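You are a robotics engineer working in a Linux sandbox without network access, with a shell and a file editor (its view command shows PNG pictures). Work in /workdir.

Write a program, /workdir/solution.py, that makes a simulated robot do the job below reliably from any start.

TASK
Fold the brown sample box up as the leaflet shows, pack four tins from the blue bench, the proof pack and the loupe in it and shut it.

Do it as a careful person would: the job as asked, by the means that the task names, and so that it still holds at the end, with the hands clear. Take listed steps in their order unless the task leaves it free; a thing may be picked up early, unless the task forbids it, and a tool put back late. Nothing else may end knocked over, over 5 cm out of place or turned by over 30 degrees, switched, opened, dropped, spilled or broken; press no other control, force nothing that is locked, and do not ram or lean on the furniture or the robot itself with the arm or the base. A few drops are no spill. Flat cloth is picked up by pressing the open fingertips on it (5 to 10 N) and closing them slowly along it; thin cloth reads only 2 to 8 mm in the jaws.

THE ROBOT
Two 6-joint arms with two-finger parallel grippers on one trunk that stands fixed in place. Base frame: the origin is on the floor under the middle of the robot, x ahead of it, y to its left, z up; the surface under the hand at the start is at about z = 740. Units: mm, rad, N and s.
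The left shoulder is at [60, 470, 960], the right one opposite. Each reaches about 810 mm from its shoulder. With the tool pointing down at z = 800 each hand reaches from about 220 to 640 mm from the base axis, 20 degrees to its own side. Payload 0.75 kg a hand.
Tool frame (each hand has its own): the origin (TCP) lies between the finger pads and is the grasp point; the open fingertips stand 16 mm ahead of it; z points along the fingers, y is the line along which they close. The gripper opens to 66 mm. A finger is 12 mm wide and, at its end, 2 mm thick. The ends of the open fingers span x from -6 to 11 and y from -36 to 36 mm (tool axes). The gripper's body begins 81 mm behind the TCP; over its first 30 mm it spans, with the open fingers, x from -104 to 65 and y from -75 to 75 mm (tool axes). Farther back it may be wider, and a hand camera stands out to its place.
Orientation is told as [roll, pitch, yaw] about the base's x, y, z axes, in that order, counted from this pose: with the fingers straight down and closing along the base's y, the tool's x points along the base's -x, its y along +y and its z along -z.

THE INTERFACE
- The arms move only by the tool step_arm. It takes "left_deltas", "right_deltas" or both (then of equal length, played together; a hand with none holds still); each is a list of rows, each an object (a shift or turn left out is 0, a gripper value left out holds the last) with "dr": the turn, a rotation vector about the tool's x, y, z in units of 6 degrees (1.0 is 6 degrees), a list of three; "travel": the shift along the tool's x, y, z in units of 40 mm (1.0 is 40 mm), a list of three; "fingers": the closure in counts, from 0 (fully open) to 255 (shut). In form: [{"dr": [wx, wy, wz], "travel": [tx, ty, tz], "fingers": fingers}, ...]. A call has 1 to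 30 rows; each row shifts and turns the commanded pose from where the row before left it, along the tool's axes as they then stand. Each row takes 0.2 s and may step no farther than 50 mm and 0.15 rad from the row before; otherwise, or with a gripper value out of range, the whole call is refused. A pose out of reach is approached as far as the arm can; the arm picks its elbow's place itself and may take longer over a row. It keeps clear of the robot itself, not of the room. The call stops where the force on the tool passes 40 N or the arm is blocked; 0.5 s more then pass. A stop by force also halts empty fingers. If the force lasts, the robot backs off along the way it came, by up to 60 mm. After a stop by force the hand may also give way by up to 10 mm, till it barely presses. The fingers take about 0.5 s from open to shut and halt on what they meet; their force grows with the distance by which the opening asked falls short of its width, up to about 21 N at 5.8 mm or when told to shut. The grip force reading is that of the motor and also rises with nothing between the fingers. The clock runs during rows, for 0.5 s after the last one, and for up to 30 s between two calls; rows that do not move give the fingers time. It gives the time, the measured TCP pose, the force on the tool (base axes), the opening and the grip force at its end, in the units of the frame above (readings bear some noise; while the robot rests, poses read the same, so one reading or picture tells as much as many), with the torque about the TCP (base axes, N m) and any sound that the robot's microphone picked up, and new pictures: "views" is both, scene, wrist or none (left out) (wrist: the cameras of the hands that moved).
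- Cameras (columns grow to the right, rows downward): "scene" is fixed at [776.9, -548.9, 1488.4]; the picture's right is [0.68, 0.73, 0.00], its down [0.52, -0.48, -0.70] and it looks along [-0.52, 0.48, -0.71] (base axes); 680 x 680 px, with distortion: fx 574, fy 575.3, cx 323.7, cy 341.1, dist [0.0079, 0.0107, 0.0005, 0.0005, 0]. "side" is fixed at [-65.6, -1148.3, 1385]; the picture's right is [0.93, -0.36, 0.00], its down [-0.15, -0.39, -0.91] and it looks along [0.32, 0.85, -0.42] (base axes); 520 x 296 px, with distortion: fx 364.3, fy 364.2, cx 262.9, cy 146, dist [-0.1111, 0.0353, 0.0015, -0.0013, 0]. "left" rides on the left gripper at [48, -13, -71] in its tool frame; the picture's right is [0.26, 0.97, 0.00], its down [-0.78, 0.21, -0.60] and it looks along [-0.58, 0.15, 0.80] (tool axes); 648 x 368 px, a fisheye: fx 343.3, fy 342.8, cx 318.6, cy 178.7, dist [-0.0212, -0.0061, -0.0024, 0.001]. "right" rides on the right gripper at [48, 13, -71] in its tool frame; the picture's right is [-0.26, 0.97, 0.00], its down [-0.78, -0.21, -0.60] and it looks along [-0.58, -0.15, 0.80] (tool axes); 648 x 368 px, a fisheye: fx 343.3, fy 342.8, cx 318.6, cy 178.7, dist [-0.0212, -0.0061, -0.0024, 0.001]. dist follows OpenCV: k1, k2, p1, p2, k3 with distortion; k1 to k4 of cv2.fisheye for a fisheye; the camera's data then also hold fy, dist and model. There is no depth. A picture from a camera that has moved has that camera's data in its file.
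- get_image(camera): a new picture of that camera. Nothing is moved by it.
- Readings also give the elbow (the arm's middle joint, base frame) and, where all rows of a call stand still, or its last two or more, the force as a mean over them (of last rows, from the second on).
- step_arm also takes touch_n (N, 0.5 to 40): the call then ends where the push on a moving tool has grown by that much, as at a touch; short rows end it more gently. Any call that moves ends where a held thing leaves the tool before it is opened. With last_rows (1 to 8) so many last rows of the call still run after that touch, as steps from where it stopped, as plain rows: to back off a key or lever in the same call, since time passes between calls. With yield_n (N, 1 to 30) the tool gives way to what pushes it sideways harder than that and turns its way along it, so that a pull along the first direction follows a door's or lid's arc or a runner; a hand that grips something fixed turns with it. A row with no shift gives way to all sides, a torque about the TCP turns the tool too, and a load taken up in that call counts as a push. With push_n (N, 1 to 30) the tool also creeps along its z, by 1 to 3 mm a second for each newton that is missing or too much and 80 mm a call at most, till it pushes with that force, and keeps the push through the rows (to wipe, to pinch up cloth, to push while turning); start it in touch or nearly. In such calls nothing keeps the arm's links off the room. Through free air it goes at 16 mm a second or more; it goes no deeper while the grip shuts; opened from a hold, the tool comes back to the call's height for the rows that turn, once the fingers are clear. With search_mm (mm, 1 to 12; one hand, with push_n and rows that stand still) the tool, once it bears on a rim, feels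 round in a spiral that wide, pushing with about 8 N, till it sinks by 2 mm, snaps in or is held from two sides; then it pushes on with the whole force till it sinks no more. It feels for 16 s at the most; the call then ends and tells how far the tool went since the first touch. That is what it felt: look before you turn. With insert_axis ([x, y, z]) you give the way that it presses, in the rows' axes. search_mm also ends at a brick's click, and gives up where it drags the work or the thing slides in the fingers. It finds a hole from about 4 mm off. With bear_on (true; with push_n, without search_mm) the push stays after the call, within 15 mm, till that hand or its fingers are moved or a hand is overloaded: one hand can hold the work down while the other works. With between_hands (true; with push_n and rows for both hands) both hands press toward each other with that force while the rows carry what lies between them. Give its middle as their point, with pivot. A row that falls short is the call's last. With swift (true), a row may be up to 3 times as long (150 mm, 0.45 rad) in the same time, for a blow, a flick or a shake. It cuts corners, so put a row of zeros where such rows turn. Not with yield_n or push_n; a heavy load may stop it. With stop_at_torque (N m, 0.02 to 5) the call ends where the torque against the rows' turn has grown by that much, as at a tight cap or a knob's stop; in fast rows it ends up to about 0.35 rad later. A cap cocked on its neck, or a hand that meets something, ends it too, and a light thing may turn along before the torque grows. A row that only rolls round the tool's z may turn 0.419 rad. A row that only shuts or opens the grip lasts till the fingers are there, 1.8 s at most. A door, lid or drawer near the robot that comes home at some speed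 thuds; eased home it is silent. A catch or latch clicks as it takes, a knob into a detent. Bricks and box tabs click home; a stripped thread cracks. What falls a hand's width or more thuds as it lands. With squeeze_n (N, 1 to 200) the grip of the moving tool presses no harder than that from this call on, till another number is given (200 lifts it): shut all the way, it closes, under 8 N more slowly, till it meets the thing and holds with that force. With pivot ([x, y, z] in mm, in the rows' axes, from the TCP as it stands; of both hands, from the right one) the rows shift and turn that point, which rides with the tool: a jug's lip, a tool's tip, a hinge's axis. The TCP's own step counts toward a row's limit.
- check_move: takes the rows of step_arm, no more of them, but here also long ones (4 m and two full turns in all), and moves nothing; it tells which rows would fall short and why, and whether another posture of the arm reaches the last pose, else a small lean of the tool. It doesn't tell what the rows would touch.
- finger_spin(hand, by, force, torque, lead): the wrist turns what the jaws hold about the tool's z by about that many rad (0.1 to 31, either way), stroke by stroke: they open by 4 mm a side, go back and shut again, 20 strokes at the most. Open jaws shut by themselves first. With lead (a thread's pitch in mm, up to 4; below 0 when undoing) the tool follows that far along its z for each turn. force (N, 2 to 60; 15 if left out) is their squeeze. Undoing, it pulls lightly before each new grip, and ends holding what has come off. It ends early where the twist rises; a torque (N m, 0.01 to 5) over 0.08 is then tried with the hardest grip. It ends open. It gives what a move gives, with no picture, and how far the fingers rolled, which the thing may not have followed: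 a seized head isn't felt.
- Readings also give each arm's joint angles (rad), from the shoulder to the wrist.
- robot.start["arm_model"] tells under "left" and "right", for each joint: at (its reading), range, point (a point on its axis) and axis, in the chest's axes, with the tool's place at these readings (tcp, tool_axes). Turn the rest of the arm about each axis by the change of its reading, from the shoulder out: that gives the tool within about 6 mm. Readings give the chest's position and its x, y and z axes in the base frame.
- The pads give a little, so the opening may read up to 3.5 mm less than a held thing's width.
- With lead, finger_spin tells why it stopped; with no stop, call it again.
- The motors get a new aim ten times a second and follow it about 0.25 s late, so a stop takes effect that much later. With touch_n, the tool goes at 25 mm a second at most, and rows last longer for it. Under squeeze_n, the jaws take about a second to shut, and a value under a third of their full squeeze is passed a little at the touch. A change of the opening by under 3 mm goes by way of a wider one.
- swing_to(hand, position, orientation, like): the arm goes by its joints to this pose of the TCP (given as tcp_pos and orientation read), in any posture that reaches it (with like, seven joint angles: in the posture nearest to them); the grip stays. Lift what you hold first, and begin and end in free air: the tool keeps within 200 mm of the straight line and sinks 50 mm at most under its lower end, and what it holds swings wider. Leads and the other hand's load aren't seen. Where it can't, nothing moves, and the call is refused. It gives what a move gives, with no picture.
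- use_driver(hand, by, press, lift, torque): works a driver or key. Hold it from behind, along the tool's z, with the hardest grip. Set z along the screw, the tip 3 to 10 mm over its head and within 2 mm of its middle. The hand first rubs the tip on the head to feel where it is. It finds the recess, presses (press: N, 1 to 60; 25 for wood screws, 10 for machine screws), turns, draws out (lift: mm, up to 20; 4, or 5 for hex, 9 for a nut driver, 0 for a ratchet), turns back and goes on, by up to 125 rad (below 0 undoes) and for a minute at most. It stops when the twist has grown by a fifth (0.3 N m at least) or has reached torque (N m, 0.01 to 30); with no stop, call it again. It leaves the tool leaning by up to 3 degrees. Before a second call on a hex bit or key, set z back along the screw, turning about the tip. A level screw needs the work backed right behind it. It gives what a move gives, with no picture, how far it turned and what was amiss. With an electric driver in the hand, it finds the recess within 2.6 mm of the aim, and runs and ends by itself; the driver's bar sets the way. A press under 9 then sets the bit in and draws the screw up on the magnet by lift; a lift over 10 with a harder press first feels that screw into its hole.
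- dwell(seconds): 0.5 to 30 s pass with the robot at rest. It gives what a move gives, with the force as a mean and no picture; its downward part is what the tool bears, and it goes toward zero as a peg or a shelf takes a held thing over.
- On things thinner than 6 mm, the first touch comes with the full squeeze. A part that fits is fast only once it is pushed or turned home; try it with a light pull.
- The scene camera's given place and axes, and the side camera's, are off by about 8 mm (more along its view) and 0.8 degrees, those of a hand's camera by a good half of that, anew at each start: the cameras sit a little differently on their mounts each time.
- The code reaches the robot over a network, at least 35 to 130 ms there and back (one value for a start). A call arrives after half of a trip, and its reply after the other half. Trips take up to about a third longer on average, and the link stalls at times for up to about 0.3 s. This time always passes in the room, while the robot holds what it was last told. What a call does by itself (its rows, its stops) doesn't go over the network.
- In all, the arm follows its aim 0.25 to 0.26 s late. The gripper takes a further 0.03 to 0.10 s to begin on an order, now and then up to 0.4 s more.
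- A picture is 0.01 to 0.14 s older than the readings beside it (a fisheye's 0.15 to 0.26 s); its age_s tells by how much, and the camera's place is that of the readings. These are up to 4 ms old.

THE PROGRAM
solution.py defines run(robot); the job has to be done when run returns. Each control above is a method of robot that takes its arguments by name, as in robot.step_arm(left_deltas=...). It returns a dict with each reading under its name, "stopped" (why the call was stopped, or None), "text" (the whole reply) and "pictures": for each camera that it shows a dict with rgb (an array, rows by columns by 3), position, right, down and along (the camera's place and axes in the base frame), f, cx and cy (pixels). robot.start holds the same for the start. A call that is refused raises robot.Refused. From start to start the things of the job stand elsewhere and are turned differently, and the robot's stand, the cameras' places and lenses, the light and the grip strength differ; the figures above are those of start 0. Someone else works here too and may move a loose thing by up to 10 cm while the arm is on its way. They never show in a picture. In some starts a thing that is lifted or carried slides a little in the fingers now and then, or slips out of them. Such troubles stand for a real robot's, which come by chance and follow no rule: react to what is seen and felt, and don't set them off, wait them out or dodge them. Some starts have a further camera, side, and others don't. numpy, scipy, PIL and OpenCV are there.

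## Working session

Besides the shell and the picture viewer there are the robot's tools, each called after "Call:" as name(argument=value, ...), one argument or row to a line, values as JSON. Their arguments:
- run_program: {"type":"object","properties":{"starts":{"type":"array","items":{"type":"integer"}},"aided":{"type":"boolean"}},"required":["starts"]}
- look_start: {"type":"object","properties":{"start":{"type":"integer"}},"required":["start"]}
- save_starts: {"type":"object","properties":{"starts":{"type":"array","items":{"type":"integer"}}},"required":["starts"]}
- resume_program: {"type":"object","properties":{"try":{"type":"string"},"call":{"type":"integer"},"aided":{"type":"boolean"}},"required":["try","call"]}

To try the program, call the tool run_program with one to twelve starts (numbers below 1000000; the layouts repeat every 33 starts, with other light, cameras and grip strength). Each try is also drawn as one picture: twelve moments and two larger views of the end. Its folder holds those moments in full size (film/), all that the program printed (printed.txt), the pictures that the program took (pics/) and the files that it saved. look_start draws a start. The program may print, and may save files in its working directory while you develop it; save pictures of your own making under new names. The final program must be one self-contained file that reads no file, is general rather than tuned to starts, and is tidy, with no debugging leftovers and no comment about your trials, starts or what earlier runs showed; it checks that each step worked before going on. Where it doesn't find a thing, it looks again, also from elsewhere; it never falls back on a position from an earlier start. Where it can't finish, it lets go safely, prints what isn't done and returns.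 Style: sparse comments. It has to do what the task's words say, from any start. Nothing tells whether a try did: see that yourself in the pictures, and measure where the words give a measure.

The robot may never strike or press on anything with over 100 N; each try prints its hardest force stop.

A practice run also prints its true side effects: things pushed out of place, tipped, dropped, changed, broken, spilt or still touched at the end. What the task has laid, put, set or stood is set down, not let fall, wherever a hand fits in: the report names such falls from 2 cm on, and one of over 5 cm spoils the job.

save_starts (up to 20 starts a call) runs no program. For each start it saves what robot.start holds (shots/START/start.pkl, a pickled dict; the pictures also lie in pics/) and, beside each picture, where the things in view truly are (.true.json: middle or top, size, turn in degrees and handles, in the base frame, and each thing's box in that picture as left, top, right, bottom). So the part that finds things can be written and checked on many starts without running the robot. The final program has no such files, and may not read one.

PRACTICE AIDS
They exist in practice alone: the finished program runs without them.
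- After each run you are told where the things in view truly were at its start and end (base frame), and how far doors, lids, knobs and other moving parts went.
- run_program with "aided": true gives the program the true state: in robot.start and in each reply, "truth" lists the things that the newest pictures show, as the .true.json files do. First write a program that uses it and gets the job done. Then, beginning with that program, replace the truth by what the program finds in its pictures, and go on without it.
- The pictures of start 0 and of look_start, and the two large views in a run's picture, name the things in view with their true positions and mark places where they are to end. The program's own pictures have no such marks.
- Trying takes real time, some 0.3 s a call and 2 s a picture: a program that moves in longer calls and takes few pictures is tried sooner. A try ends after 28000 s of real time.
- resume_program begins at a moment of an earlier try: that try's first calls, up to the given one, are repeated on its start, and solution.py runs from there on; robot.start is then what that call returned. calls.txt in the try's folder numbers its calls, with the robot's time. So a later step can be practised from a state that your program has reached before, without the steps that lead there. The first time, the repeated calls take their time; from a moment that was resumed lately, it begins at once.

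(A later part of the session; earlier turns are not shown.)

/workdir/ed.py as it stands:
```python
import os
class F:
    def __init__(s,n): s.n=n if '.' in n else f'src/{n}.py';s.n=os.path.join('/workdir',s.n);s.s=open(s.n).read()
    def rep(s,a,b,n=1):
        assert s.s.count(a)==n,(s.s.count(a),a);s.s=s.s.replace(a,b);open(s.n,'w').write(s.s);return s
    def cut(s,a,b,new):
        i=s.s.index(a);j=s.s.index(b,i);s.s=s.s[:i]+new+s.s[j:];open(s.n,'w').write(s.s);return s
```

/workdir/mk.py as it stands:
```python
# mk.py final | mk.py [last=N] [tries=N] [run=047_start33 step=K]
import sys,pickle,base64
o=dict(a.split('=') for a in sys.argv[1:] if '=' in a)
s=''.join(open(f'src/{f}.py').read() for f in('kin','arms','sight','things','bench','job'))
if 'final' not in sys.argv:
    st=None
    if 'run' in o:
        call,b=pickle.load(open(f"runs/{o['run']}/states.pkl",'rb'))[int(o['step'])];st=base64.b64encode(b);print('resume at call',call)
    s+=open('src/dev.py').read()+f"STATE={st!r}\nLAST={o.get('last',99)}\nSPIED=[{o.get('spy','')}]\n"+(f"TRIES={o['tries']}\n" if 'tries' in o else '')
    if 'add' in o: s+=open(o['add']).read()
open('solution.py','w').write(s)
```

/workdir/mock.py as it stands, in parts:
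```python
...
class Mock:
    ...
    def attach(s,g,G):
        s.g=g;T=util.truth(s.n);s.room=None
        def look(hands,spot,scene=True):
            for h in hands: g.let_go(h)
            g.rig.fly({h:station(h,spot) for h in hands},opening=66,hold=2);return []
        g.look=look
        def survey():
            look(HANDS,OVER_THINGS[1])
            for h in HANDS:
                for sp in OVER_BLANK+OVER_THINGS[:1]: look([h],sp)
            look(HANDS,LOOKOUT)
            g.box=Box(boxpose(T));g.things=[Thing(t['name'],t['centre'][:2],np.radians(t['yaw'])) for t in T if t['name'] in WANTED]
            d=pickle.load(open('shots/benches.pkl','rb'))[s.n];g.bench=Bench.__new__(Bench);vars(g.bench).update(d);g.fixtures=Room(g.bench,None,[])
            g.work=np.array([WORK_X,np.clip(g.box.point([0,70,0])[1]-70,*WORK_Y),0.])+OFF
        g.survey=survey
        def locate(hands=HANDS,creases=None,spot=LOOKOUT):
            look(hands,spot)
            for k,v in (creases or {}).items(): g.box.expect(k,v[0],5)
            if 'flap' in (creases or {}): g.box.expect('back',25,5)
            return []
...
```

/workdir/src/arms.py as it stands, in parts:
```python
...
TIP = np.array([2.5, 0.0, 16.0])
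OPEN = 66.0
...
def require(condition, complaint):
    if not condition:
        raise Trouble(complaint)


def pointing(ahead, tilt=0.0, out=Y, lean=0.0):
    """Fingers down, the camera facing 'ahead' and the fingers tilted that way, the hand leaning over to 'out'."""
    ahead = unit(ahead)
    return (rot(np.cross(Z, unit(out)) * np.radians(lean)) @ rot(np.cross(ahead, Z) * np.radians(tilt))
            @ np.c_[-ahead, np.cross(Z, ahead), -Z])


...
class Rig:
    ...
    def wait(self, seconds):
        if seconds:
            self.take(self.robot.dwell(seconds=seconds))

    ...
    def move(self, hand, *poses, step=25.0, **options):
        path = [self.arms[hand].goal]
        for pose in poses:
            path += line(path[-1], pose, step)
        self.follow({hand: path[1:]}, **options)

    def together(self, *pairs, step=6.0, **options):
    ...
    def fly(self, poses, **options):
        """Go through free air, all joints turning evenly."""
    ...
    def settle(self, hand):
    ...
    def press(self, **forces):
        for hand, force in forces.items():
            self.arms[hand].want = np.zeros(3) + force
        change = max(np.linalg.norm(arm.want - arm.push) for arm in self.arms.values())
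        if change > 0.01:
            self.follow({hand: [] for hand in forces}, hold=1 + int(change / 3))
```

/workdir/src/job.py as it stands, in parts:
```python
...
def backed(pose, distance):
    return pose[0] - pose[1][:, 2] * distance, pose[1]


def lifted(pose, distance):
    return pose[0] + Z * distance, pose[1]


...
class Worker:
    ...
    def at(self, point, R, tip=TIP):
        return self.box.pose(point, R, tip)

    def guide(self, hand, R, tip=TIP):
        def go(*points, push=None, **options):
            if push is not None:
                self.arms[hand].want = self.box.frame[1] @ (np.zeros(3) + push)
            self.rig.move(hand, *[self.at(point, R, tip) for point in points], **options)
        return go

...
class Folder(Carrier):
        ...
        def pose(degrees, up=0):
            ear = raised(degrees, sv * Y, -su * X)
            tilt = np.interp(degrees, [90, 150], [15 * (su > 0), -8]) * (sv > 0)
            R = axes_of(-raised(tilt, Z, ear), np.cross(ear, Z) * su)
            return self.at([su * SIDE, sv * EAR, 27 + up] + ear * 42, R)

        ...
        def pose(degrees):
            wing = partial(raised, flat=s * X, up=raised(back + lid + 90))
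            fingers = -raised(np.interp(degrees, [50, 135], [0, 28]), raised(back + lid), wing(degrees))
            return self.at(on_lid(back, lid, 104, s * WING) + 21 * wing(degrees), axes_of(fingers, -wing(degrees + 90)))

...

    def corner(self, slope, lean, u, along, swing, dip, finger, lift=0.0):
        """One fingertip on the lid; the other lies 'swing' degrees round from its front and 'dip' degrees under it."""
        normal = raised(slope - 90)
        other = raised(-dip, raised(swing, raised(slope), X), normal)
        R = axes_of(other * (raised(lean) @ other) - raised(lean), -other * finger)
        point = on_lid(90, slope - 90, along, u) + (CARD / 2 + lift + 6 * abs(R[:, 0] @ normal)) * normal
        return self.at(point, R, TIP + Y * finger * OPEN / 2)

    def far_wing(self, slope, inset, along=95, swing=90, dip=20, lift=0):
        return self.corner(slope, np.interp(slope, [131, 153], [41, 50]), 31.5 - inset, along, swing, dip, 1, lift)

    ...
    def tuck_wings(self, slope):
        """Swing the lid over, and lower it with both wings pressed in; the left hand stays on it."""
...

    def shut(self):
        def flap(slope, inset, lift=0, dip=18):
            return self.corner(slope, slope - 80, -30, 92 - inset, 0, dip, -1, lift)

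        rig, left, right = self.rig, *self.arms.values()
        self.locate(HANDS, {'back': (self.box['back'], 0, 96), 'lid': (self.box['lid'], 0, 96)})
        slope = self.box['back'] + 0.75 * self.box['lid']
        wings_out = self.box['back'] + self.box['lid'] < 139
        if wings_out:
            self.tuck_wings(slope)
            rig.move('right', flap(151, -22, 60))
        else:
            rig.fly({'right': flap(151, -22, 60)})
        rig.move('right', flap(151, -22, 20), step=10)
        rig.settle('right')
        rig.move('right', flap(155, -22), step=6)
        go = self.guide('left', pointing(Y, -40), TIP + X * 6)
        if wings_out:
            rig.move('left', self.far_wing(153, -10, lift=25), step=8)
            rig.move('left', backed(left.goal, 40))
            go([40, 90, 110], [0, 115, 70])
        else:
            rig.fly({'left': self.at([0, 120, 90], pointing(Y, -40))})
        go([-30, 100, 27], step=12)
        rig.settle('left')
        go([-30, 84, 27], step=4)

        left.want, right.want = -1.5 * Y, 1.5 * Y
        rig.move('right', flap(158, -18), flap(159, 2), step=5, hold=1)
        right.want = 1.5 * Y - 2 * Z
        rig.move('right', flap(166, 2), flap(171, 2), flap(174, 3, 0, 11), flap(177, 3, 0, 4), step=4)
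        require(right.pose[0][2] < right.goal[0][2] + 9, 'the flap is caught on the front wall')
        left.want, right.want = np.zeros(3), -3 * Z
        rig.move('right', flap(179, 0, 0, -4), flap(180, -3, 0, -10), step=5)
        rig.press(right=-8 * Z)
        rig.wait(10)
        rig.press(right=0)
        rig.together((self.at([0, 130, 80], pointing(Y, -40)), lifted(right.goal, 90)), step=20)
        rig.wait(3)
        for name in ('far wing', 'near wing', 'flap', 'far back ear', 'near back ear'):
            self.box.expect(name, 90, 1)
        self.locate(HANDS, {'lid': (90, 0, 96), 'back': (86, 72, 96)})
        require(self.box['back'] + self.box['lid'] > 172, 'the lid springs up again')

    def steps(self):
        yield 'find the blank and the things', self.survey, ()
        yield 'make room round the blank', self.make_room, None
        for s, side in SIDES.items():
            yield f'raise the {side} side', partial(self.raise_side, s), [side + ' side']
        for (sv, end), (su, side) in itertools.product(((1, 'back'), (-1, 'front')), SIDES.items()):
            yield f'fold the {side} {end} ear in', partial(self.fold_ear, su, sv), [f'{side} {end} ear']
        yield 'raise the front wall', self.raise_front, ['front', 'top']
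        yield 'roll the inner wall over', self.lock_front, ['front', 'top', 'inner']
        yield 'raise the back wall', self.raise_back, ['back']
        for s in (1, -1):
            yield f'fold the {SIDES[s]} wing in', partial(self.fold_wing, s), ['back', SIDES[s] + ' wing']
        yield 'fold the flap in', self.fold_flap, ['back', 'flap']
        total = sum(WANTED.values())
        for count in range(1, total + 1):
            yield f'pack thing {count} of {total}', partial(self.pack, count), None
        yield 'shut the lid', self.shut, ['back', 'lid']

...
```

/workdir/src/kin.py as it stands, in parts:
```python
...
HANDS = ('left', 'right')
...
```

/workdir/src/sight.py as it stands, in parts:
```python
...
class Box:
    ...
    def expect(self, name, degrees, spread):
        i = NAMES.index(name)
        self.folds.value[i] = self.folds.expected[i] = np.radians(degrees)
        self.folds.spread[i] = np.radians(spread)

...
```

View /workdir/runs/054_start78/film.png

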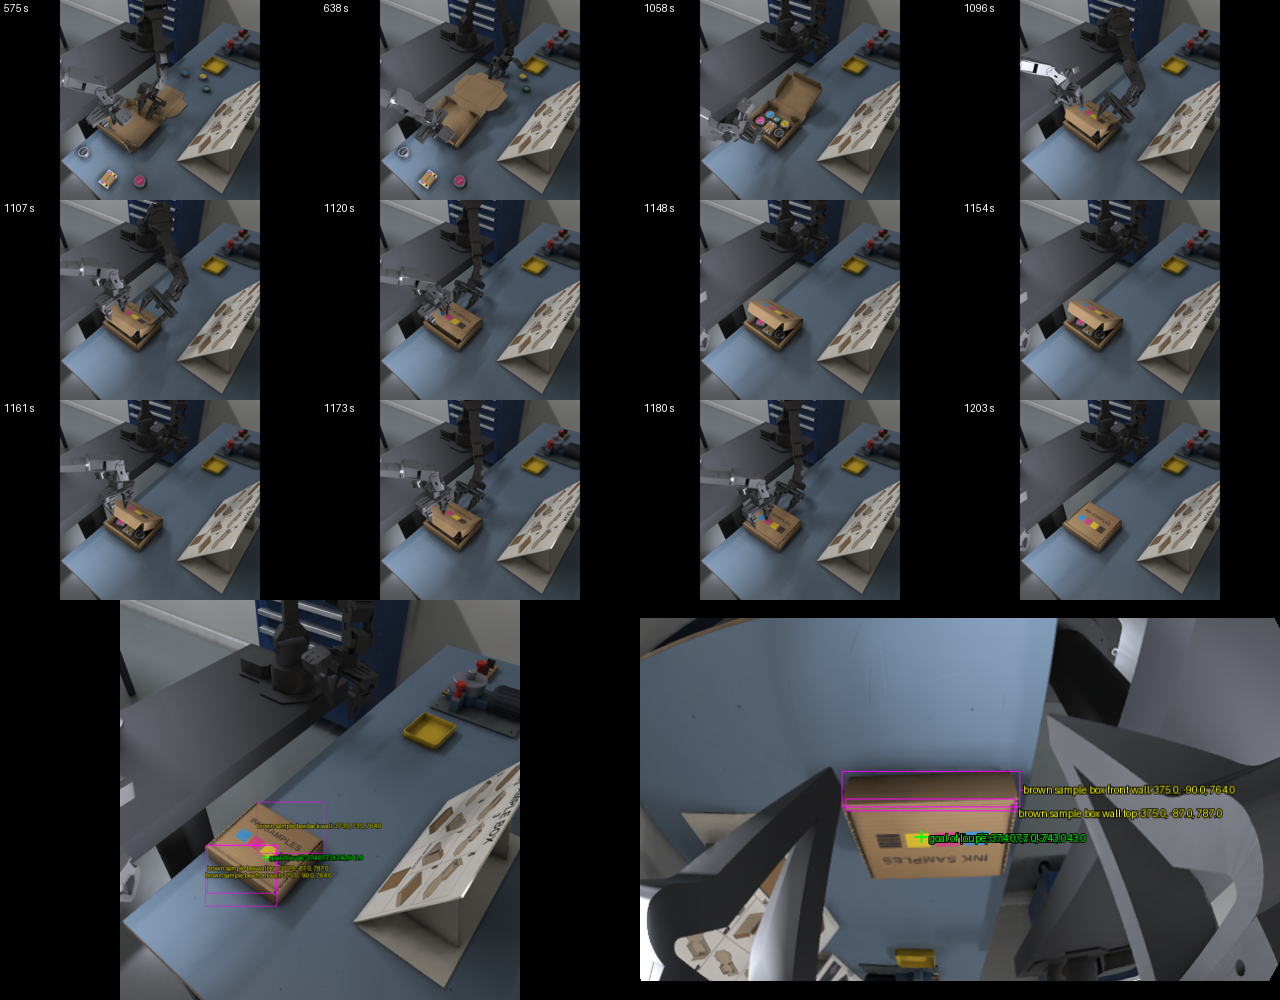

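```bash
cd /workdir
python3 - <<'E'
from ed import F
m=F('mock.py')
m.rep("        g.look=look\n","        g.look=look;G['require']=lambda c,t:require(c or t=='the wall does not stand',t)\n")
j=F('job')
j.rep("def corner(self, slope, lean, u, along, swing, dip, finger, lift=0.0):","def corner(self, slope, lean, u, along, swing, dip, finger, lift=0.0, opening=OPEN):")
j.rep("return self.at(point, R, TIP + Y * finger * OPEN / 2)","return self.at(point, R, TIP + Y * finger * opening / 2)")
j.cut("    def shut(self):","    def steps(self):",'''    def shut(self):
        def flap(slope, inset, lift=0, dip=22, opening=54):
            return self.corner(slope, slope - 80, -30, 104.5 - inset, 0, dip, -1, lift, opening)

        rig, left, right = self.rig, *self.arms.values()
        self.locate(HANDS, {'back': (self.box['back'], 0, 96), 'lid': (self.box['lid'], 0, 96)})
        wings_out = self.box['back'] + self.box['lid'] < 137
        if wings_out:
            self.tuck_wings(self.box['back'] + 0.75 * self.box['lid'])
            self.locate(['right'], {'back': (90, 80, 96), 'lid': (62, 48, 72)})
        rig.fly({'right': flap(151, -22, 60)}, opening=54)
        rig.move('right', flap(151, -22, 20), step=10)
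        rig.settle('right')
        rig.move('right', flap(155, -22), step=6)
        go = self.guide('left', pointing(Y, -40), TIP + X * 6)
        if wings_out:
            rig.move('left', self.far_wing(153, -10, lift=25), step=8)
            rig.move('left', backed(left.goal, 40))
            go([40, 90, 110], [0, 115, 70])
        else:
            rig.fly({'left': self.at([0, 120, 90], pointing(Y, -40))})
        go([-30, 100, 27], step=12)
        rig.settle('left')
        go([-30, 84, 27], step=4)

        left.want, right.want = -1.5 * Y, 1.5 * Y
        rig.move('right', flap(158, -18), flap(159, 5), step=5, hold=1)
        right.want = 1.5 * Y - 3 * Z
        rig.move('right', flap(166, 5), flap(171, 5), flap(173, 5, 0, 19), step=4, hold=1)
        require(right.pose[0][2] < right.goal[0][2] + 7, 'the flap is caught on the front wall')
        right.want = -3 * Z
        rig.move('right', flap(175, 3, 0, 10, OPEN), flap(178, 3, 0, 0, OPEN), step=4, opening=OPEN)
        left.want = np.zeros(3)
        rig.move('right', flap(180, 3, 0, -10, OPEN), step=5)
        require(right.pose[0][2] < right.goal[0][2] + 10, 'the lid does not go down')
        rig.press(right=-8 * Z)
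        rig.wait(10)
        rig.press(right=0)
        rig.together((self.at([0, 130, 80], pointing(Y, -40)), lifted(right.goal, 90)), step=20)
        rig.wait(3)
        for name in ('far wing', 'near wing', 'flap', 'far back ear', 'near back ear'):
            self.box.expect(name, 90, 1)
        self.locate(HANDS, {'lid': (90, 0, 96), 'back': (86, 72, 96)})
        require(self.box['back'] + self.box['lid'] > 175, 'the lid springs up again')

''')
E
python3 mk.py && python3 mock.py 24 | tail -3;  python3 mk.py tries=3 spy=9,20
```

```text
## 24 END OK 944 s
   ('left', 1, 13)(405,-10,0); p(386,-320)>(0,-25) n18 h54 t0; t(462,-279)>(-56,-21) n16 h54 t0; t(549,-331)>(56,-21) n19 h54 t0; t(610,250)>(0,31) n22 h54 t12; l(537,337)>(-48,31) n24 h54 t0; t(270,390)>(48,31) n39 h54 t0 9s
   reach 2:17 17:13 18:13 19:15 | q5 2:9 3:19 11:18 | lim 2:6 3:6 17:7 18:8 19:8 | stand 2:17 3:15 8:14 | hands 4:15 20:8
```

```bash
cd /workdir && awk '/STEP 20/,0' /tmp/mock.log | grep -A1 "LOW hands" | cut -c1-120 | head -40
```

```text
  LOW hands 22 (-4,-35,16)(-110,-35,-89)(1,21,3)
442 873s tuck_wings:13>jaws:7 L(38,-23,165) e(-0.1,-1.1,-7.5) F(-0,1,0) w66.0 HEARD click
--
  LOW hands 17 (19,53,-24)(0,-53,-24)(14,5,-7)
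  LOW hands 8 (16,48,-14)(1,-48,-14)(6,0,-5)
  LOW hands 8 (16,48,-14)(1,-48,-14)(6,0,-5)
448 887s shut:8>tuck_wings:25 L(59,12,112) e(-19.5,-11.8,7.1) F(-0,1,0) w66.0 R(-59,10,123) e(20.1,-7.0,-0.3) F(0,0,0) w
  LOW hands 12 (22,58,-36)(-11,-44,-4)(10,5,-2)
  LOW hands 12 (22,58,-36)(-11,-44,-4)(11,5,-2)
  LOW hands 12 (22,58,-36)(-11,-44,-4)(11,5,-1)
  LOW hands 12 (22,58,-36)(-11,-44,-4)(11,5,-0)
  LOW hands 12 (19,53,-24)(-8,-40,4)(12,0,-2)
  LOW hands 12 (19,53,-24)(-8,-40,4)(12,0,-1)
  LOW hands 12 (16,48,-14)(2,-38,10)(11,3,-2)
  LOW hands 12 (16,48,-14)(2,-38,10)(11,3,-1)
  LOW hands 12 (16,48,-14)(2,-38,10)(11,3,-0)
449 889s shut:8>tuck_wings:26 L(59,-7,82) e(-21.5,-10.5,-9.9) F(-0,1,0) w66.0 R(-59,-14,90) e(17.9,-6.0,12.1) F(0,0,0) w
```

Call:
run_program(
  starts=[100,101,102,103,105,106],
  aided=true,
)

```text
start 100: the program ran to its end; ended at 1049 s after 539 calls; force stops 2, the hardest at 40 N; side effects: none; picture: runs/055_start100/film.png
truly, at the start (base frame, mm): brown sample box middle [375.0, -132.0, 741.0], turned 1.0 degrees; tin middle [449.0, -370.0, 749.0], turned 19.0 degrees; brown sample box inside top [375.0, -130.0, 743.0], turned 1.0 degrees; tin middle [448.0, 247.0, 749.0], turned -13.0 degrees; tin middle [377.0, -361.0, 749.0], turned 73.0 degrees; tin middle [561.0, 218.0, 749.0], turned 127.0 degrees; proof pack middle [320.0, -445.0, 749.0], turned 138.0 degrees; loupe middle [319.0, 249.0, 749.0], turned -85.0 degrees; brown sample box lid middle [372.0, 71.0, 741.0], turned to 0.0 degrees (shut 90.0, open 0.0); brown sample box left lid wing middle [263.0, 73.0, 741.0], turned to 0.0 degrees (shut 90.0, open 0.0); brown sample box lid flap middle [371.0, 166.0, 741.0], turned to 0.0 degrees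 (shut 90.0, open 0.0); brown sample box back wall middle [374.0, -28.0, 741.0], turned to -0.0 degrees (shut 90.0, open 0.0); brown sample box right lid wing middle [482.0, 76.0, 741.0], turned to 0.0 degrees (shut 90.0, open 0.0); brown sample box left back ear middle [255.0, -30.0, 741.0], turned to 0.0 degrees (shut 90.0, open 0.0); brown sample box inner wall middle [377.0, -288.0, 741.0], turned to 0.0 degrees (shut 90.0, open 0.0); brown sample box wall top middle [377.0, -262.0, 741.0], turned to -0.0 degrees (shut 90.0, open 0.0)
truly, at the end (base frame, mm): brown sample box middle [365.0, -13.0, 741.0], turned 0.0 degrees; tin middle [501.0, 325.0, 749.0], turned -8.0 degrees; brown sample box inside top [365.0, -11.0, 743.0], turned 0.0 degrees; tin middle [561.0, 218.0, 749.0], turned 127.0 degrees; tin middle [377.0, -361.0, 749.0], turned 73.0 degrees; proof pack middle [320.0, -445.0, 749.0], turned 138.0 degrees; loupe middle [259.0, 356.0, 749.0], turned -62.0 degrees; tin middle [449.0, -370.0, 749.0], turned 19.0 degrees; brown sample box lid flap middle [367.0, 285.0, 742.0], turned to 0.0 degrees (shut 90.0, open 0.0); brown sample box wall top middle [364.0, -119.0, 782.0], turned to 55.0 degrees (shut 90.0, open 0.0); brown sample box inner wall middle [364.0, -99.0, 795.0], turned to 42.0 degrees (shut 90.0, open 0.0); brown sample box lid middle [366.0, 190.0, 741.0], turned to -0.0 degrees (shut 90.0, open 0.0); scrap tray middle [410.0, 428.0, 752.0], turned -92.0 degrees; brown sample box front wall middle [364.0, -108.0, 760.0], turned to 55.0 degrees (shut 90.0, open 0.0); brown sample box left lid wing middle [257.0, 194.0, 742.0], turned to 1.0 degrees (shut 90.0, open 0.0); brown sample box right lid wing middle [475.0, 192.0, 742.0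], turned to 1.0 degrees (shut 90.0, open 0.0)
truly, parts that move: brown sample box lid turns from 90 (shut) to 0 (open) degrees: 0 at the start, -0.4 to 0.1 on the way, -0 at the end; brown sample box left lid wing turns from 90 (shut) to 0 (open) degrees: 0 at the start, 0 to 1.4 on the way, 1 at the end; brown sample box lid flap turns from 90 (shut) to 0 (open) degrees: 0 at the start, 0 to 0 on the way, 0 at the end; brown sample box back wall turns from 90 (shut) to 0 (open) degrees: -0 at the start, -0.7 to 14.7 on the way, 0.3 at the end; brown sample box right lid wing turns from 90 (shut) to 0 (open) degrees: 0 at the start, 0 to 1.4 on the way, 1 at the end; brown sample box left back ear turns from 90 (shut) to 0 (open) degrees: 0 at the start, -26.4 to 153.8 on the way, 88 at the end; brown sample box inner wall turns from 90 (shut) to 0 (open) degrees: 0 at the start, 0 to 81.7 on the way, 42 at the end; brown sample box wall top turns from 90 (shut) to 0 (open) degrees: -0 at the start, -0 to 97.8 on the way, 55 at the end
Could not raise the near side: the ear is not in the jaws
Could not raise the front wall: stopped in row 8 (right hand): the force on the tool passed its limit at 40 N (the readings are from after the stop); the commanded pose is now the measured one
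Could not roll the inner wall over: stopped in row 11 (right hand): the force on the tool passed its limit at 40 N (the readings are from after the stop); the commanded pose is now the measured one
Could not roll the inner wall over: it does not close on the ears
Could not roll the inner wall over: its tabs are not in their slots
FAILED 9 roll the inner wall over

start 101: the program ran to its end; ended at 801 s after 387 calls; force stops 0; side effects: ink box is still touched; picture: runs/055_start101/film.png
truly, at the start (base frame, mm): brown sample box middle [408.0, -155.0, 741.0], turned 12.0 degrees; tin middle [461.0, -379.0, 749.0], turned 87.0 degrees; brown sample box inside top [407.0, -153.0, 743.0], turned 12.0 degrees; tin middle [566.0, 175.0, 749.0], turned 107.0 degrees; tin middle [488.0, 224.0, 749.0], turned 70.0 degrees; tin middle [540.0, -393.0, 749.0], turned -76.0 degrees; proof pack middle [336.0, -404.0, 749.0], turned 86.0 degrees; loupe middle [338.0, 214.0, 749.0], turned 172.0 degrees; brown sample box inner wall middle [441.0, -307.0, 741.0], turned to 0.0 degrees (shut 90.0, open 0.0); brown sample box wall top middle [436.0, -282.0, 741.0], turned to -0.0 degrees (shut 90.0, open 0.0); brown sample box front wall middle [430.0, -257.0, 741.0], turned to -0.0 degrees (shut 90.0, open 0.0); brown sample box left front ear middle [315.0, -285.0, 741.0], turned to -0.0 degrees (shut 90.0, open 0.0); brown sample box lid middle [364.0, 43.0, 741.0], turned to 0.0 degrees (shut 90.0, open 0.0); brown sample box back wall middle [385.0, -53.0, 741.0], turned to -0.0 degrees (shut 90.0, open 0.0); brown sample box left lid wing middle [257.0, 23.0, 741.0], turned to 0.0 degrees (shut 90.0, open 0.0); brown sample box right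 front ear middle [547.0, -234.0, 741.0], turned to -0.0 degrees (shut 90.0, open 0.0)
truly, at the end (base frame, mm): brown sample box middle [366.0, 2.0, 741.0], turned 1.0 degrees; tin middle [544.0, 287.0, 749.0], turned 70.0 degrees; brown sample box inside top [366.0, 4.0, 743.0], turned 1.0 degrees; tin middle [575.0, 190.0, 749.0], turned 111.0 degrees; tin middle [540.0, -393.0, 749.0], turned -76.0 degrees; proof pack middle [336.0, -404.0, 749.0], turned 86.0 degrees; loupe middle [318.0, 343.0, 749.0], turned 172.0 degrees; tin middle [461.0, -379.0, 749.0], turned 87.0 degrees; brown sample box back wall middle [363.0, 106.0, 742.0], turned to 0.3 degrees (shut 90.0, open 0.0); brown sample box inner wall middle [367.0, -88.0, 792.0], turned to 47.9 degrees (shut 90.0, open 0.0); brown sample box wall top middle [368.0, -108.0, 779.0], turned to 55.5 degrees (shut 90.0, open 0.0); brown sample box right back ear middle [438.0, 83.0, 767.0], turned to 87.6 degrees (shut 90.0, open 0.0); brown sample box left back ear middle [291.0, 80.0, 766.0], turned to 86.4 degrees (shut 90.0, open 0.0); brown sample box front wall middle [368.0, -95.0, 759.0], turned to 49.0 degrees (shut 90.0, open 0.0); brown sample box right front ear middle [438.0, -79.0, 767.0], turned to 81.4 degrees (shut 90.0, open 0.0); brown sample box left front ear middle [297.0, -81.0, 766.0], turned to 83.5 degrees (shut 90.0, open 0.0)
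truly, parts that move: brown sample box inner wall turns from 90 (shut) to 0 (open) degrees: 0 at the start, 0 to 85.8 on the way, 47.9 at the end; brown sample box wall top turns from 90 (shut) to 0 (open) degrees: -0 at the start, -0 to 97.5 on the way, 55.5 at the end; brown sample box front wall turns from 90 (shut) to 0 (open) degrees: -0 at the start, -0 to 92.2 on the way, 49 at the end; brown sample box left front ear turns from 90 (shut) to 0 (open) degrees: -0 at the start, -27.9 to 110.2 on the way, 83.5 at the end; brown sample box lid turns from 90 (shut) to 0 (open) degrees: 0 at the start, -0.5 to 0.2 on the way, -0.4 at the end; brown sample box back wall turns from 90 (shut) to 0 (open) degrees: -0 at the start, -0.7 to 11.3 on the way, 0.3 at the end; brown sample box left lid wing turns from 90 (shut) to 0 (open) degrees: 0 at the start, 0 to 1.4 on the way, 1 at the end; brown sample box right front ear turns from 90 (shut) to 0 (open) degrees: -0 at the start, -15.6 to 109.2 on the way, 81.4 at the end
Could not make room round the blank: stopped in row 2 (left hand): the held thing left the tool; the commanded pose is now the measured one
Could not roll the inner wall over: it does not close on the ears
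Could not roll the inner wall over: it does not close on the ears
Could not roll the inner wall over: it does not close on the ears
FAILED 9 roll the inner wall over

start 102: the program ran to its end; ended at 1395 s after 639 calls; force stops 0; side effects: none; picture: runs/055_start102/film.png
truly, at the start (base frame, mm): brown sample box middle [401.0, -100.0, 741.0], turned -7.0 degrees; tin middle [353.0, 257.0, 749.0], turned -160.0 degrees; brown sample box inside top [401.0, -98.0, 743.0], turned -7.0 degrees; tin middle [328.0, -355.0, 749.0], turned -96.0 degrees; tin middle [481.0, 353.0, 749.0], turned -58.0 degrees; tin middle [575.0, -290.0, 749.0], turned -62.0 degrees; proof pack middle [475.0, -388.0, 749.0], turned -69.0 degrees; loupe middle [435.0, 276.0, 749.0], turned 3.0 degrees; brown sample box inner wall middle [380.0, -254.0, 741.0], turned to 0.0 degrees (shut 90.0, open 0.0); brown sample box wall top middle [384.0, -229.0, 741.0], turned to -0.0 degrees (shut 90.0, open 0.0); brown sample box right front ear middle [505.0, -221.0, 741.0], turned to -0.0 degrees (shut 90.0, open 0.0); brown sample box front wall middle [387.0, -203.0, 741.0], turned to -0.0 degrees (shut 90.0, open 0.0); brown sample box left lid wing middle [319.0, 119.0, 741.0], turned to 0.0 degrees (shut 90.0, open 0.0); brown sample box lid middle [427.0, 102.0, 741.0], turned to 0.0 degrees (shut 90.0, open 0.0); brown sample box left back ear middle [296.0, 19.0, 741.0], turned to 0.0 degrees (shut 90.0, open 0.0); brown sample box lid flap middle [439.0, 196.0, 741.0], turned to 0.0 degrees (shut 90.0, open 0.0)
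truly, at the end (base frame, mm): brown sample box middle [371.0, -16.0, 741.0], turned 1.0 degrees; tin middle [331.0, 23.0, 752.0], turned 104.0 degrees; brown sample box inside top [371.0, -15.0, 743.0], turned 1.0 degrees; tin middle [430.0, -36.0, 752.0], turned -41.0 degrees; tin middle [315.0, -38.0, 752.0], turned -104.0 degrees; tin middle [418.0, 20.0, 752.0], turned -21.0 degrees; proof pack middle [370.0, -42.0, 752.0], turned -89.0 degrees; loupe middle [375.0, 19.0, 752.0], turned -61.0 degrees; brown sample box wall top middle [373.0, -95.0, 787.0], turned to 90.1 degrees (shut 90.0, open 0.0); brown sample box front wall middle [373.0, -98.0, 764.0], turned to 89.3 degrees (shut 90.0, open 0.0); brown sample box inner wall middle [373.0, -91.0, 764.0], turned to 88.9 degrees (shut 90.0, open 0.0); brown sample box left front ear middle [305.0, -96.0, 764.0], turned to 89.6 degrees (shut 90.0, open 0.0); brown sample box lid flap middle [373.0, -87.0, 762.0], turned to 85.6 degrees (shut 90.0, open 0.0); brown sample box right front ear middle [441.0, -94.0, 764.0], turned to 89.6 degrees (shut 90.0, open 0.0); scrap tray middle [460.0, 475.0, 752.0], turned -93.0 degrees; brown sample box back wall middle [370.0, 66.0, 764.0], turned to 88.2 degrees (shut 90.0, open 0.0)
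truly, parts that move: brown sample box inner wall turns from 90 (shut) to 0 (open) degrees: 0 at the start, -0.2 to 104.6 on the way, 88.9 at the end; brown sample box wall top turns from 90 (shut) to 0 (open) degrees: -0 at the start, -0 to 91.5 on the way, 90.1 at the end; brown sample box right front ear turns from 90 (shut) to 0 (open) degrees: -0 at the start, -16.3 to 109.8 on the way, 89.6 at the end; brown sample box front wall turns from 90 (shut) to 0 (open) degrees: -0 at the start, -0 to 92.1 on the way, 89.3 at the end; brown sample box left lid wing turns from 90 (shut) to 0 (open) degrees: 0 at the start, 0 to 134.5 on the way, 87.4 at the end; brown sample box lid turns from 90 (shut) to 0 (open) degrees: 0 at the start, -9.6 to 94.2 on the way, 94.2 at the end; brown sample box left back ear turns from 90 (shut) to 0 (open) degrees: 0 at the start, -27.5 to 153.1 on the way, 89.4 at the end; brown sample box lid flap turns from 90 (shut) to 0 (open) degrees: 0 at the start, -18.5 to 129.3 on the way, 85.6 at the end
Could not find the blank and the things: the flat blank is not in sight
Could not raise the far side: it lies flat again
END OK 1395 s

start 103: the program ran to its end; ended at 1128 s after 531 calls; force stops 0; side effects: none; picture: runs/055_start103/film.png
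truly, at the start (base frame, mm): brown sample box middle [478.0, -78.0, 741.0], turned 17.0 degrees; tin middle [621.0, 284.0, 749.0], turned -37.0 degrees; brown sample box inside top [478.0, -76.0, 743.0], turned 17.0 degrees; tin middle [306.0, -177.0, 749.0], turned -115.0 degrees; tin middle [549.0, -310.0, 749.0], turned -103.0 degrees; tin middle [361.0, 309.0, 749.0], turned -89.0 degrees; proof pack middle [386.0, -289.0, 749.0], turned -155.0 degrees; loupe middle [433.0, 379.0, 749.0], turned 171.0 degrees; brown sample box left lid wing middle [313.0, 87.0, 741.0], turned to 0.0 degrees (shut 90.0, open 0.0); brown sample box lid middle [418.0, 117.0, 741.0], turned to 0.0 degrees (shut 90.0, open 0.0); brown sample box lid flap middle [391.0, 207.0, 741.0], turned to 0.0 degrees (shut 90.0, open 0.0); brown sample box left back ear middle [334.0, -14.0, 741.0], turned to 0.0 degrees (shut 90.0, open 0.0); brown sample box back wall middle [448.0, 22.0, 741.0], turned to -0.0 degrees (shut 90.0, open 0.0); brown sample box left side middle [364.0, -113.0, 741.0], turned to 0.0 degrees (shut 90.0, open 0.0); brown sample box left front ear middle [396.0, -215.0, 741.0], turned to -0.0 degrees (shut 90.0, open 0.0); brown sample box right lid wing middle [522.0, 152.0, 741.0], turned to 0.0 degrees (shut 90.0, open 0.0)
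truly, at the end (base frame, mm): brown sample box middle [366.0, -19.0, 741.0], turned 0.0 degrees; tin middle [365.0, 12.0, 752.0], turned -140.0 degrees; brown sample box inside top [366.0, -17.0, 743.0], turned 0.0 degrees; tin middle [420.0, -40.0, 752.0], turned -138.0 degrees; tin middle [307.0, -39.0, 752.0], turned -111.0 degrees; tin middle [415.0, 20.0, 752.0], turned 17.0 degrees; proof pack middle [366.0, -43.0, 752.0], turned -179.0 degrees; loupe middle [318.0, 13.0, 752.0], turned -155.0 degrees; brown sample box wall top middle [367.0, -97.0, 786.0], turned to 90.6 degrees (shut 90.0, open 0.0); brown sample box front wall middle [367.0, -101.0, 764.0], turned to 89.3 degrees (shut 90.0, open 0.0); brown sample box inner wall middle [367.0, -94.0, 764.0], turned to 88.5 degrees (shut 90.0, open 0.0); brown sample box left front ear middle [298.0, -98.0, 764.0], turned to 89.6 degrees (shut 90.0, open 0.0); brown sample box lid flap middle [366.0, -90.0, 762.0], turned to 87.6 degrees (shut 90.0, open 0.0); brown sample box right front ear middle [435.0, -97.0, 764.0], turned to 89.6 degrees (shut 90.0, open 0.0); brown sample box back wall middle [365.0, 63.0, 764.0], turned to 89.9 degrees (shut 90.0, open 0.0); brown sample box right back ear middle [437.0, 60.0, 764.0], turned to 89.6 degrees (shut 90.0, open 0.0)
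truly, parts that move: brown sample box left lid wing turns from 90 (shut) to 0 (open) degrees: 0 at the start, 0 to 136.1 on the way, 87.3 at the end; brown sample box lid turns from 90 (shut) to 0 (open) degrees: 0 at the start, -6.8 to 92.6 on the way, 92.6 at the end; brown sample box lid flap turns from 90 (shut) to 0 (open) degrees: 0 at the start, -26.6 to 129.9 on the way, 87.6 at the end; brown sample box left back ear turns from 90 (shut) to 0 (open) degrees: 0 at the start, -27.9 to 154.4 on the way, 90 at the end; brown sample box back wall turns from 90 (shut) to 0 (open) degrees: -0 at the start, -0.8 to 90.6 on the way, 89.9 at the end; brown sample box left side turns from 90 (shut) to 0 (open) degrees: 0 at the start, 0 to 146 on the way, 89.6 at the end; brown sample box left front ear turns from 90 (shut) to 0 (open) degrees: -0 at the start, -27.9 to 108.9 on the way, 89.6 at the end; brown sample box right lid wing turns from 90 (shut) to 0 (open) degrees: 0 at the start, -0.1 to 134.8 on the way, 86.9 at the end
END OK 1128 s

start 105: the program ran to its end; ended at 776 s after 370 calls; force stops 0; side effects: none; picture: runs/055_start105/film.png
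truly, at the start (base frame, mm): brown sample box middle [395.0, 62.0, 741.0], turned -11.0 degrees; tin middle [562.0, 471.0, 749.0], turned 85.0 degrees; brown sample box inside top [395.0, 63.0, 743.0], turned -11.0 degrees; tin middle [488.0, 460.0, 749.0], turned -28.0 degrees; tin middle [361.0, -196.0, 749.0], turned 87.0 degrees; tin middle [554.0, -180.0, 749.0], turned -7.0 degrees; proof pack middle [437.0, -246.0, 749.0], turned 16.0 degrees; loupe middle [391.0, 458.0, 749.0], turned 125.0 degrees; brown sample box left front ear middle [257.0, -19.0, 741.0], turned to -0.0 degrees (shut 90.0, open 0.0); brown sample box inner wall middle [364.0, -91.0, 741.0], turned to 0.0 degrees (shut 90.0, open 0.0); brown sample box wall top middle [369.0, -66.0, 741.0], turned to -0.0 degrees (shut 90.0, open 0.0); brown sample box front wall middle [374.0, -41.0, 741.0], turned to -0.0 degrees (shut 90.0, open 0.0); brown sample box left side middle [278.0, 85.0, 741.0], turned to 0.0 degrees (shut 90.0, open 0.0); brown sample box lid middle [435.0, 261.0, 741.0], turned to 0.0 degrees (shut 90.0, open 0.0); brown sample box left lid wing middle [329.0, 285.0, 741.0], turned to 0.0 degrees (shut 90.0, open 0.0); brown sample box lid flap middle [454.0, 353.0, 741.0], turned to 0.0 degrees (shut 90.0, open 0.0)
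truly, at the end (base frame, mm): brown sample box middle [362.0, -3.0, 741.0], turned 0.0 degrees; tin middle [362.0, -260.0, 749.0], turned 88.0 degrees; brown sample box inside top [362.0, -2.0, 743.0], turned 0.0 degrees; tin middle [488.0, 460.0, 749.0], turned -28.0 degrees; tin middle [562.0, 471.0, 749.0], turned 85.0 degrees; tin middle [554.0, -180.0, 749.0], turned -7.0 degrees; proof pack middle [437.0, -246.0, 749.0], turned 16.0 degrees; loupe middle [391.0, 458.0, 749.0], turned 125.0 degrees; brown sample box lid flap middle [363.0, 295.0, 741.0], turned to 0.0 degrees (shut 90.0, open 0.0); brown sample box lid middle [363.0, 200.0, 742.0], turned to -0.2 degrees (shut 90.0, open 0.0); brown sample box wall top middle [362.0, -114.0, 779.0], turned to 48.4 degrees (shut 90.0, open 0.0); brown sample box left lid wing middle [254.0, 203.0, 742.0], turned to 1.0 degrees (shut 90.0, open 0.0); brown sample box right lid wing middle [472.0, 203.0, 742.0], turned to 1.1 degrees (shut 90.0, open 0.0); brown sample box inner wall middle [362.0, -93.0, 790.0], turned to 63.0 degrees (shut 90.0, open 0.0); brown sample box front wall middle [362.0, -100.0, 759.0], turned to 49.0 degrees (shut 90.0, open 0.0); brown sample box back wall middle [363.0, 101.0, 742.0], turned to 0.2 degrees (shut 90.0, open 0.0)
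truly, parts that move: brown sample box left front ear turns from 90 (shut) to 0 (open) degrees: -0 at the start, -30.3 to 109.9 on the way, 83.8 at the end; brown sample box inner wall turns from 90 (shut) to 0 (open) degrees: 0 at the start, 0 to 109 on the way, 63 at the end; brown sample box wall top turns from 90 (shut) to 0 (open) degrees: -0 at the start, -0 to 91 on the way, 48.4 at the end; brown sample box front wall turns from 90 (shut) to 0 (open) degrees: -0 at the start, -0 to 92.5 on the way, 49 at the end; brown sample box left side turns from 90 (shut) to 0 (open) degrees: 0 at the start, 0 to 147.2 on the way, 86.2 at the end; brown sample box lid turns from 90 (shut) to 0 (open) degrees: 0 at the start, -0.6 to 0.1 on the way, -0.2 at the end; brown sample box left lid wing turns from 90 (shut) to 0 (open) degrees: 0 at the start, 0 to 1.4 on the way, 1 at the end; brown sample box lid flap turns from 90 (shut) to 0 (open) degrees: 0 at the start, 0 to 0 on the way, 0 at the end
Could not find the blank and the things: the flat blank is not in sight
Could not roll the inner wall over: its tabs are not in their slots
Could not roll the inner wall over: its tabs are not in their slots
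Could not roll the inner wall over: its tabs are not in their slots
FAILED 9 roll the inner wall over

start 106: the program ran to its end; ended at 172 s after 78 calls; force stops 0; side effects: none; picture: runs/055_start106/film.png
truly, at the start (base frame, mm): brown sample box middle [403.0, -24.0, 741.0], turned 16.0 degrees; tin middle [531.0, 290.0, 749.0], turned 142.0 degrees; brown sample box inside top [403.0, -22.0, 743.0], turned 16.0 degrees; tin middle [421.0, 328.0, 749.0], turned -118.0 degrees; tin middle [303.0, -222.0, 749.0], turned 82.0 degrees; tin middle [470.0, -241.0, 749.0], turned -42.0 degrees; proof pack middle [541.0, -270.0, 749.0], turned -94.0 degrees; loupe middle [323.0, 421.0, 749.0], turned -98.0 degrees; brown sample box left side middle [288.0, -56.0, 741.0], turned to 0.0 degrees (shut 90.0, open 0.0); brown sample box left front ear middle [318.0, -159.0, 741.0], turned to -0.0 degrees (shut 90.0, open 0.0); brown sample box front wall middle [431.0, -124.0, 741.0], turned to -0.0 degrees (shut 90.0, open 0.0); brown sample box wall top middle [438.0, -149.0, 741.0], turned to -0.0 degrees (shut 90.0, open 0.0); brown sample box right lid wing middle [452.0, 205.0, 741.0], turned to 0.0 degrees (shut 90.0, open 0.0); brown sample box lid flap middle [322.0, 263.0, 741.0], turned to 0.0 degrees (shut 90.0, open 0.0); brown sample box inner wall middle [445.0, -173.0, 741.0], turned to 0.0 degrees (shut 90.0, open 0.0); brown sample box lid middle [348.0, 172.0, 741.0], turned to -0.0 degrees (shut 90.0, open 0.0)
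truly, at the end (base frame, mm): brown sample box middle [403.0, -24.0, 741.0], turned 16.0 degrees; tin middle [531.0, 290.0, 749.0], turned 142.0 degrees; brown sample box inside top [403.0, -22.0, 743.0], turned 16.0 degrees; tin middle [421.0, 328.0, 749.0], turned -118.0 degrees; tin middle [303.0, -222.0, 749.0], turned 82.0 degrees; tin middle [470.0, -241.0, 749.0], turned -42.0 degrees; proof pack middle [541.0, -270.0, 749.0], turned -94.0 degrees; loupe middle [323.0, 421.0, 749.0], turned -98.0 degrees; brown sample box lid flap middle [322.0, 263.0, 741.0], turned to 0.0 degrees (shut 90.0, open 0.0); brown sample box lid middle [348.0, 172.0, 741.0], turned to -0.0 degrees (shut 90.0, open 0.0); brown sample box right lid wing middle [452.0, 205.0, 741.0], turned to 0.0 degrees (shut 90.0, open 0.0); brown sample box left front ear middle [318.0, -159.0, 741.0], turned to -0.0 degrees (shut 90.0, open 0.0); brown sample box inner wall middle [445.0, -173.0, 741.0], turned to 0.0 degrees (shut 90.0, open 0.0); brown sample box wall top middle [438.0, -149.0, 741.0], turned to -0.0 degrees (shut 90.0, open 0.0); brown sample box front wall middle [431.0, -124.0, 741.0], turned to -0.0 degrees (shut 90.0, open 0.0); brown sample box left lid wing middle [242.0, 145.0, 741.0], turned to 0.0 degrees (shut 90.0, open 0.0)
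truly, parts that move: brown sample box left side turns from 90 (shut) to 0 (open) degrees: 0 at the start, 0 to 0 on the way, 0 at the end; brown sample box left front ear turns from 90 (shut) to 0 (open) degrees: -0 at the start, -0 to -0 on the way, -0 at the end; brown sample box front wall turns from 90 (shut) to 0 (open) degrees: -0 at the start, -0 to -0 on the way, -0 at the end; brown sample box wall top turns from 90 (shut) to 0 (open) degrees: -0 at the start, -0 to -0 on the way, -0 at the end; brown sample box right lid wing turns from 90 (shut) to 0 (open) degrees: 0 at the start, 0 to 0 on the way, 0 at the end; brown sample box lid flap turns from 90 (shut) to 0 (open) degrees: 0 at the start, 0 to 0 on the way, 0 at the end; brown sample box inner wall turns from 90 (shut) to 0 (open) degrees: 0 at the start, 0 to 0 on the way, 0 at the end; brown sample box lid turns from 90 (shut) to 0 (open) degrees: -0 at the start, -0 to -0 on the way, -0 at the end
Could not find the blank and the things: the blank was moved meanwhile
Could not find the blank and the things: the blank was moved meanwhile
Could not find the blank and the things: the blank was moved meanwhile
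FAILED 0 find the blank and the things
```

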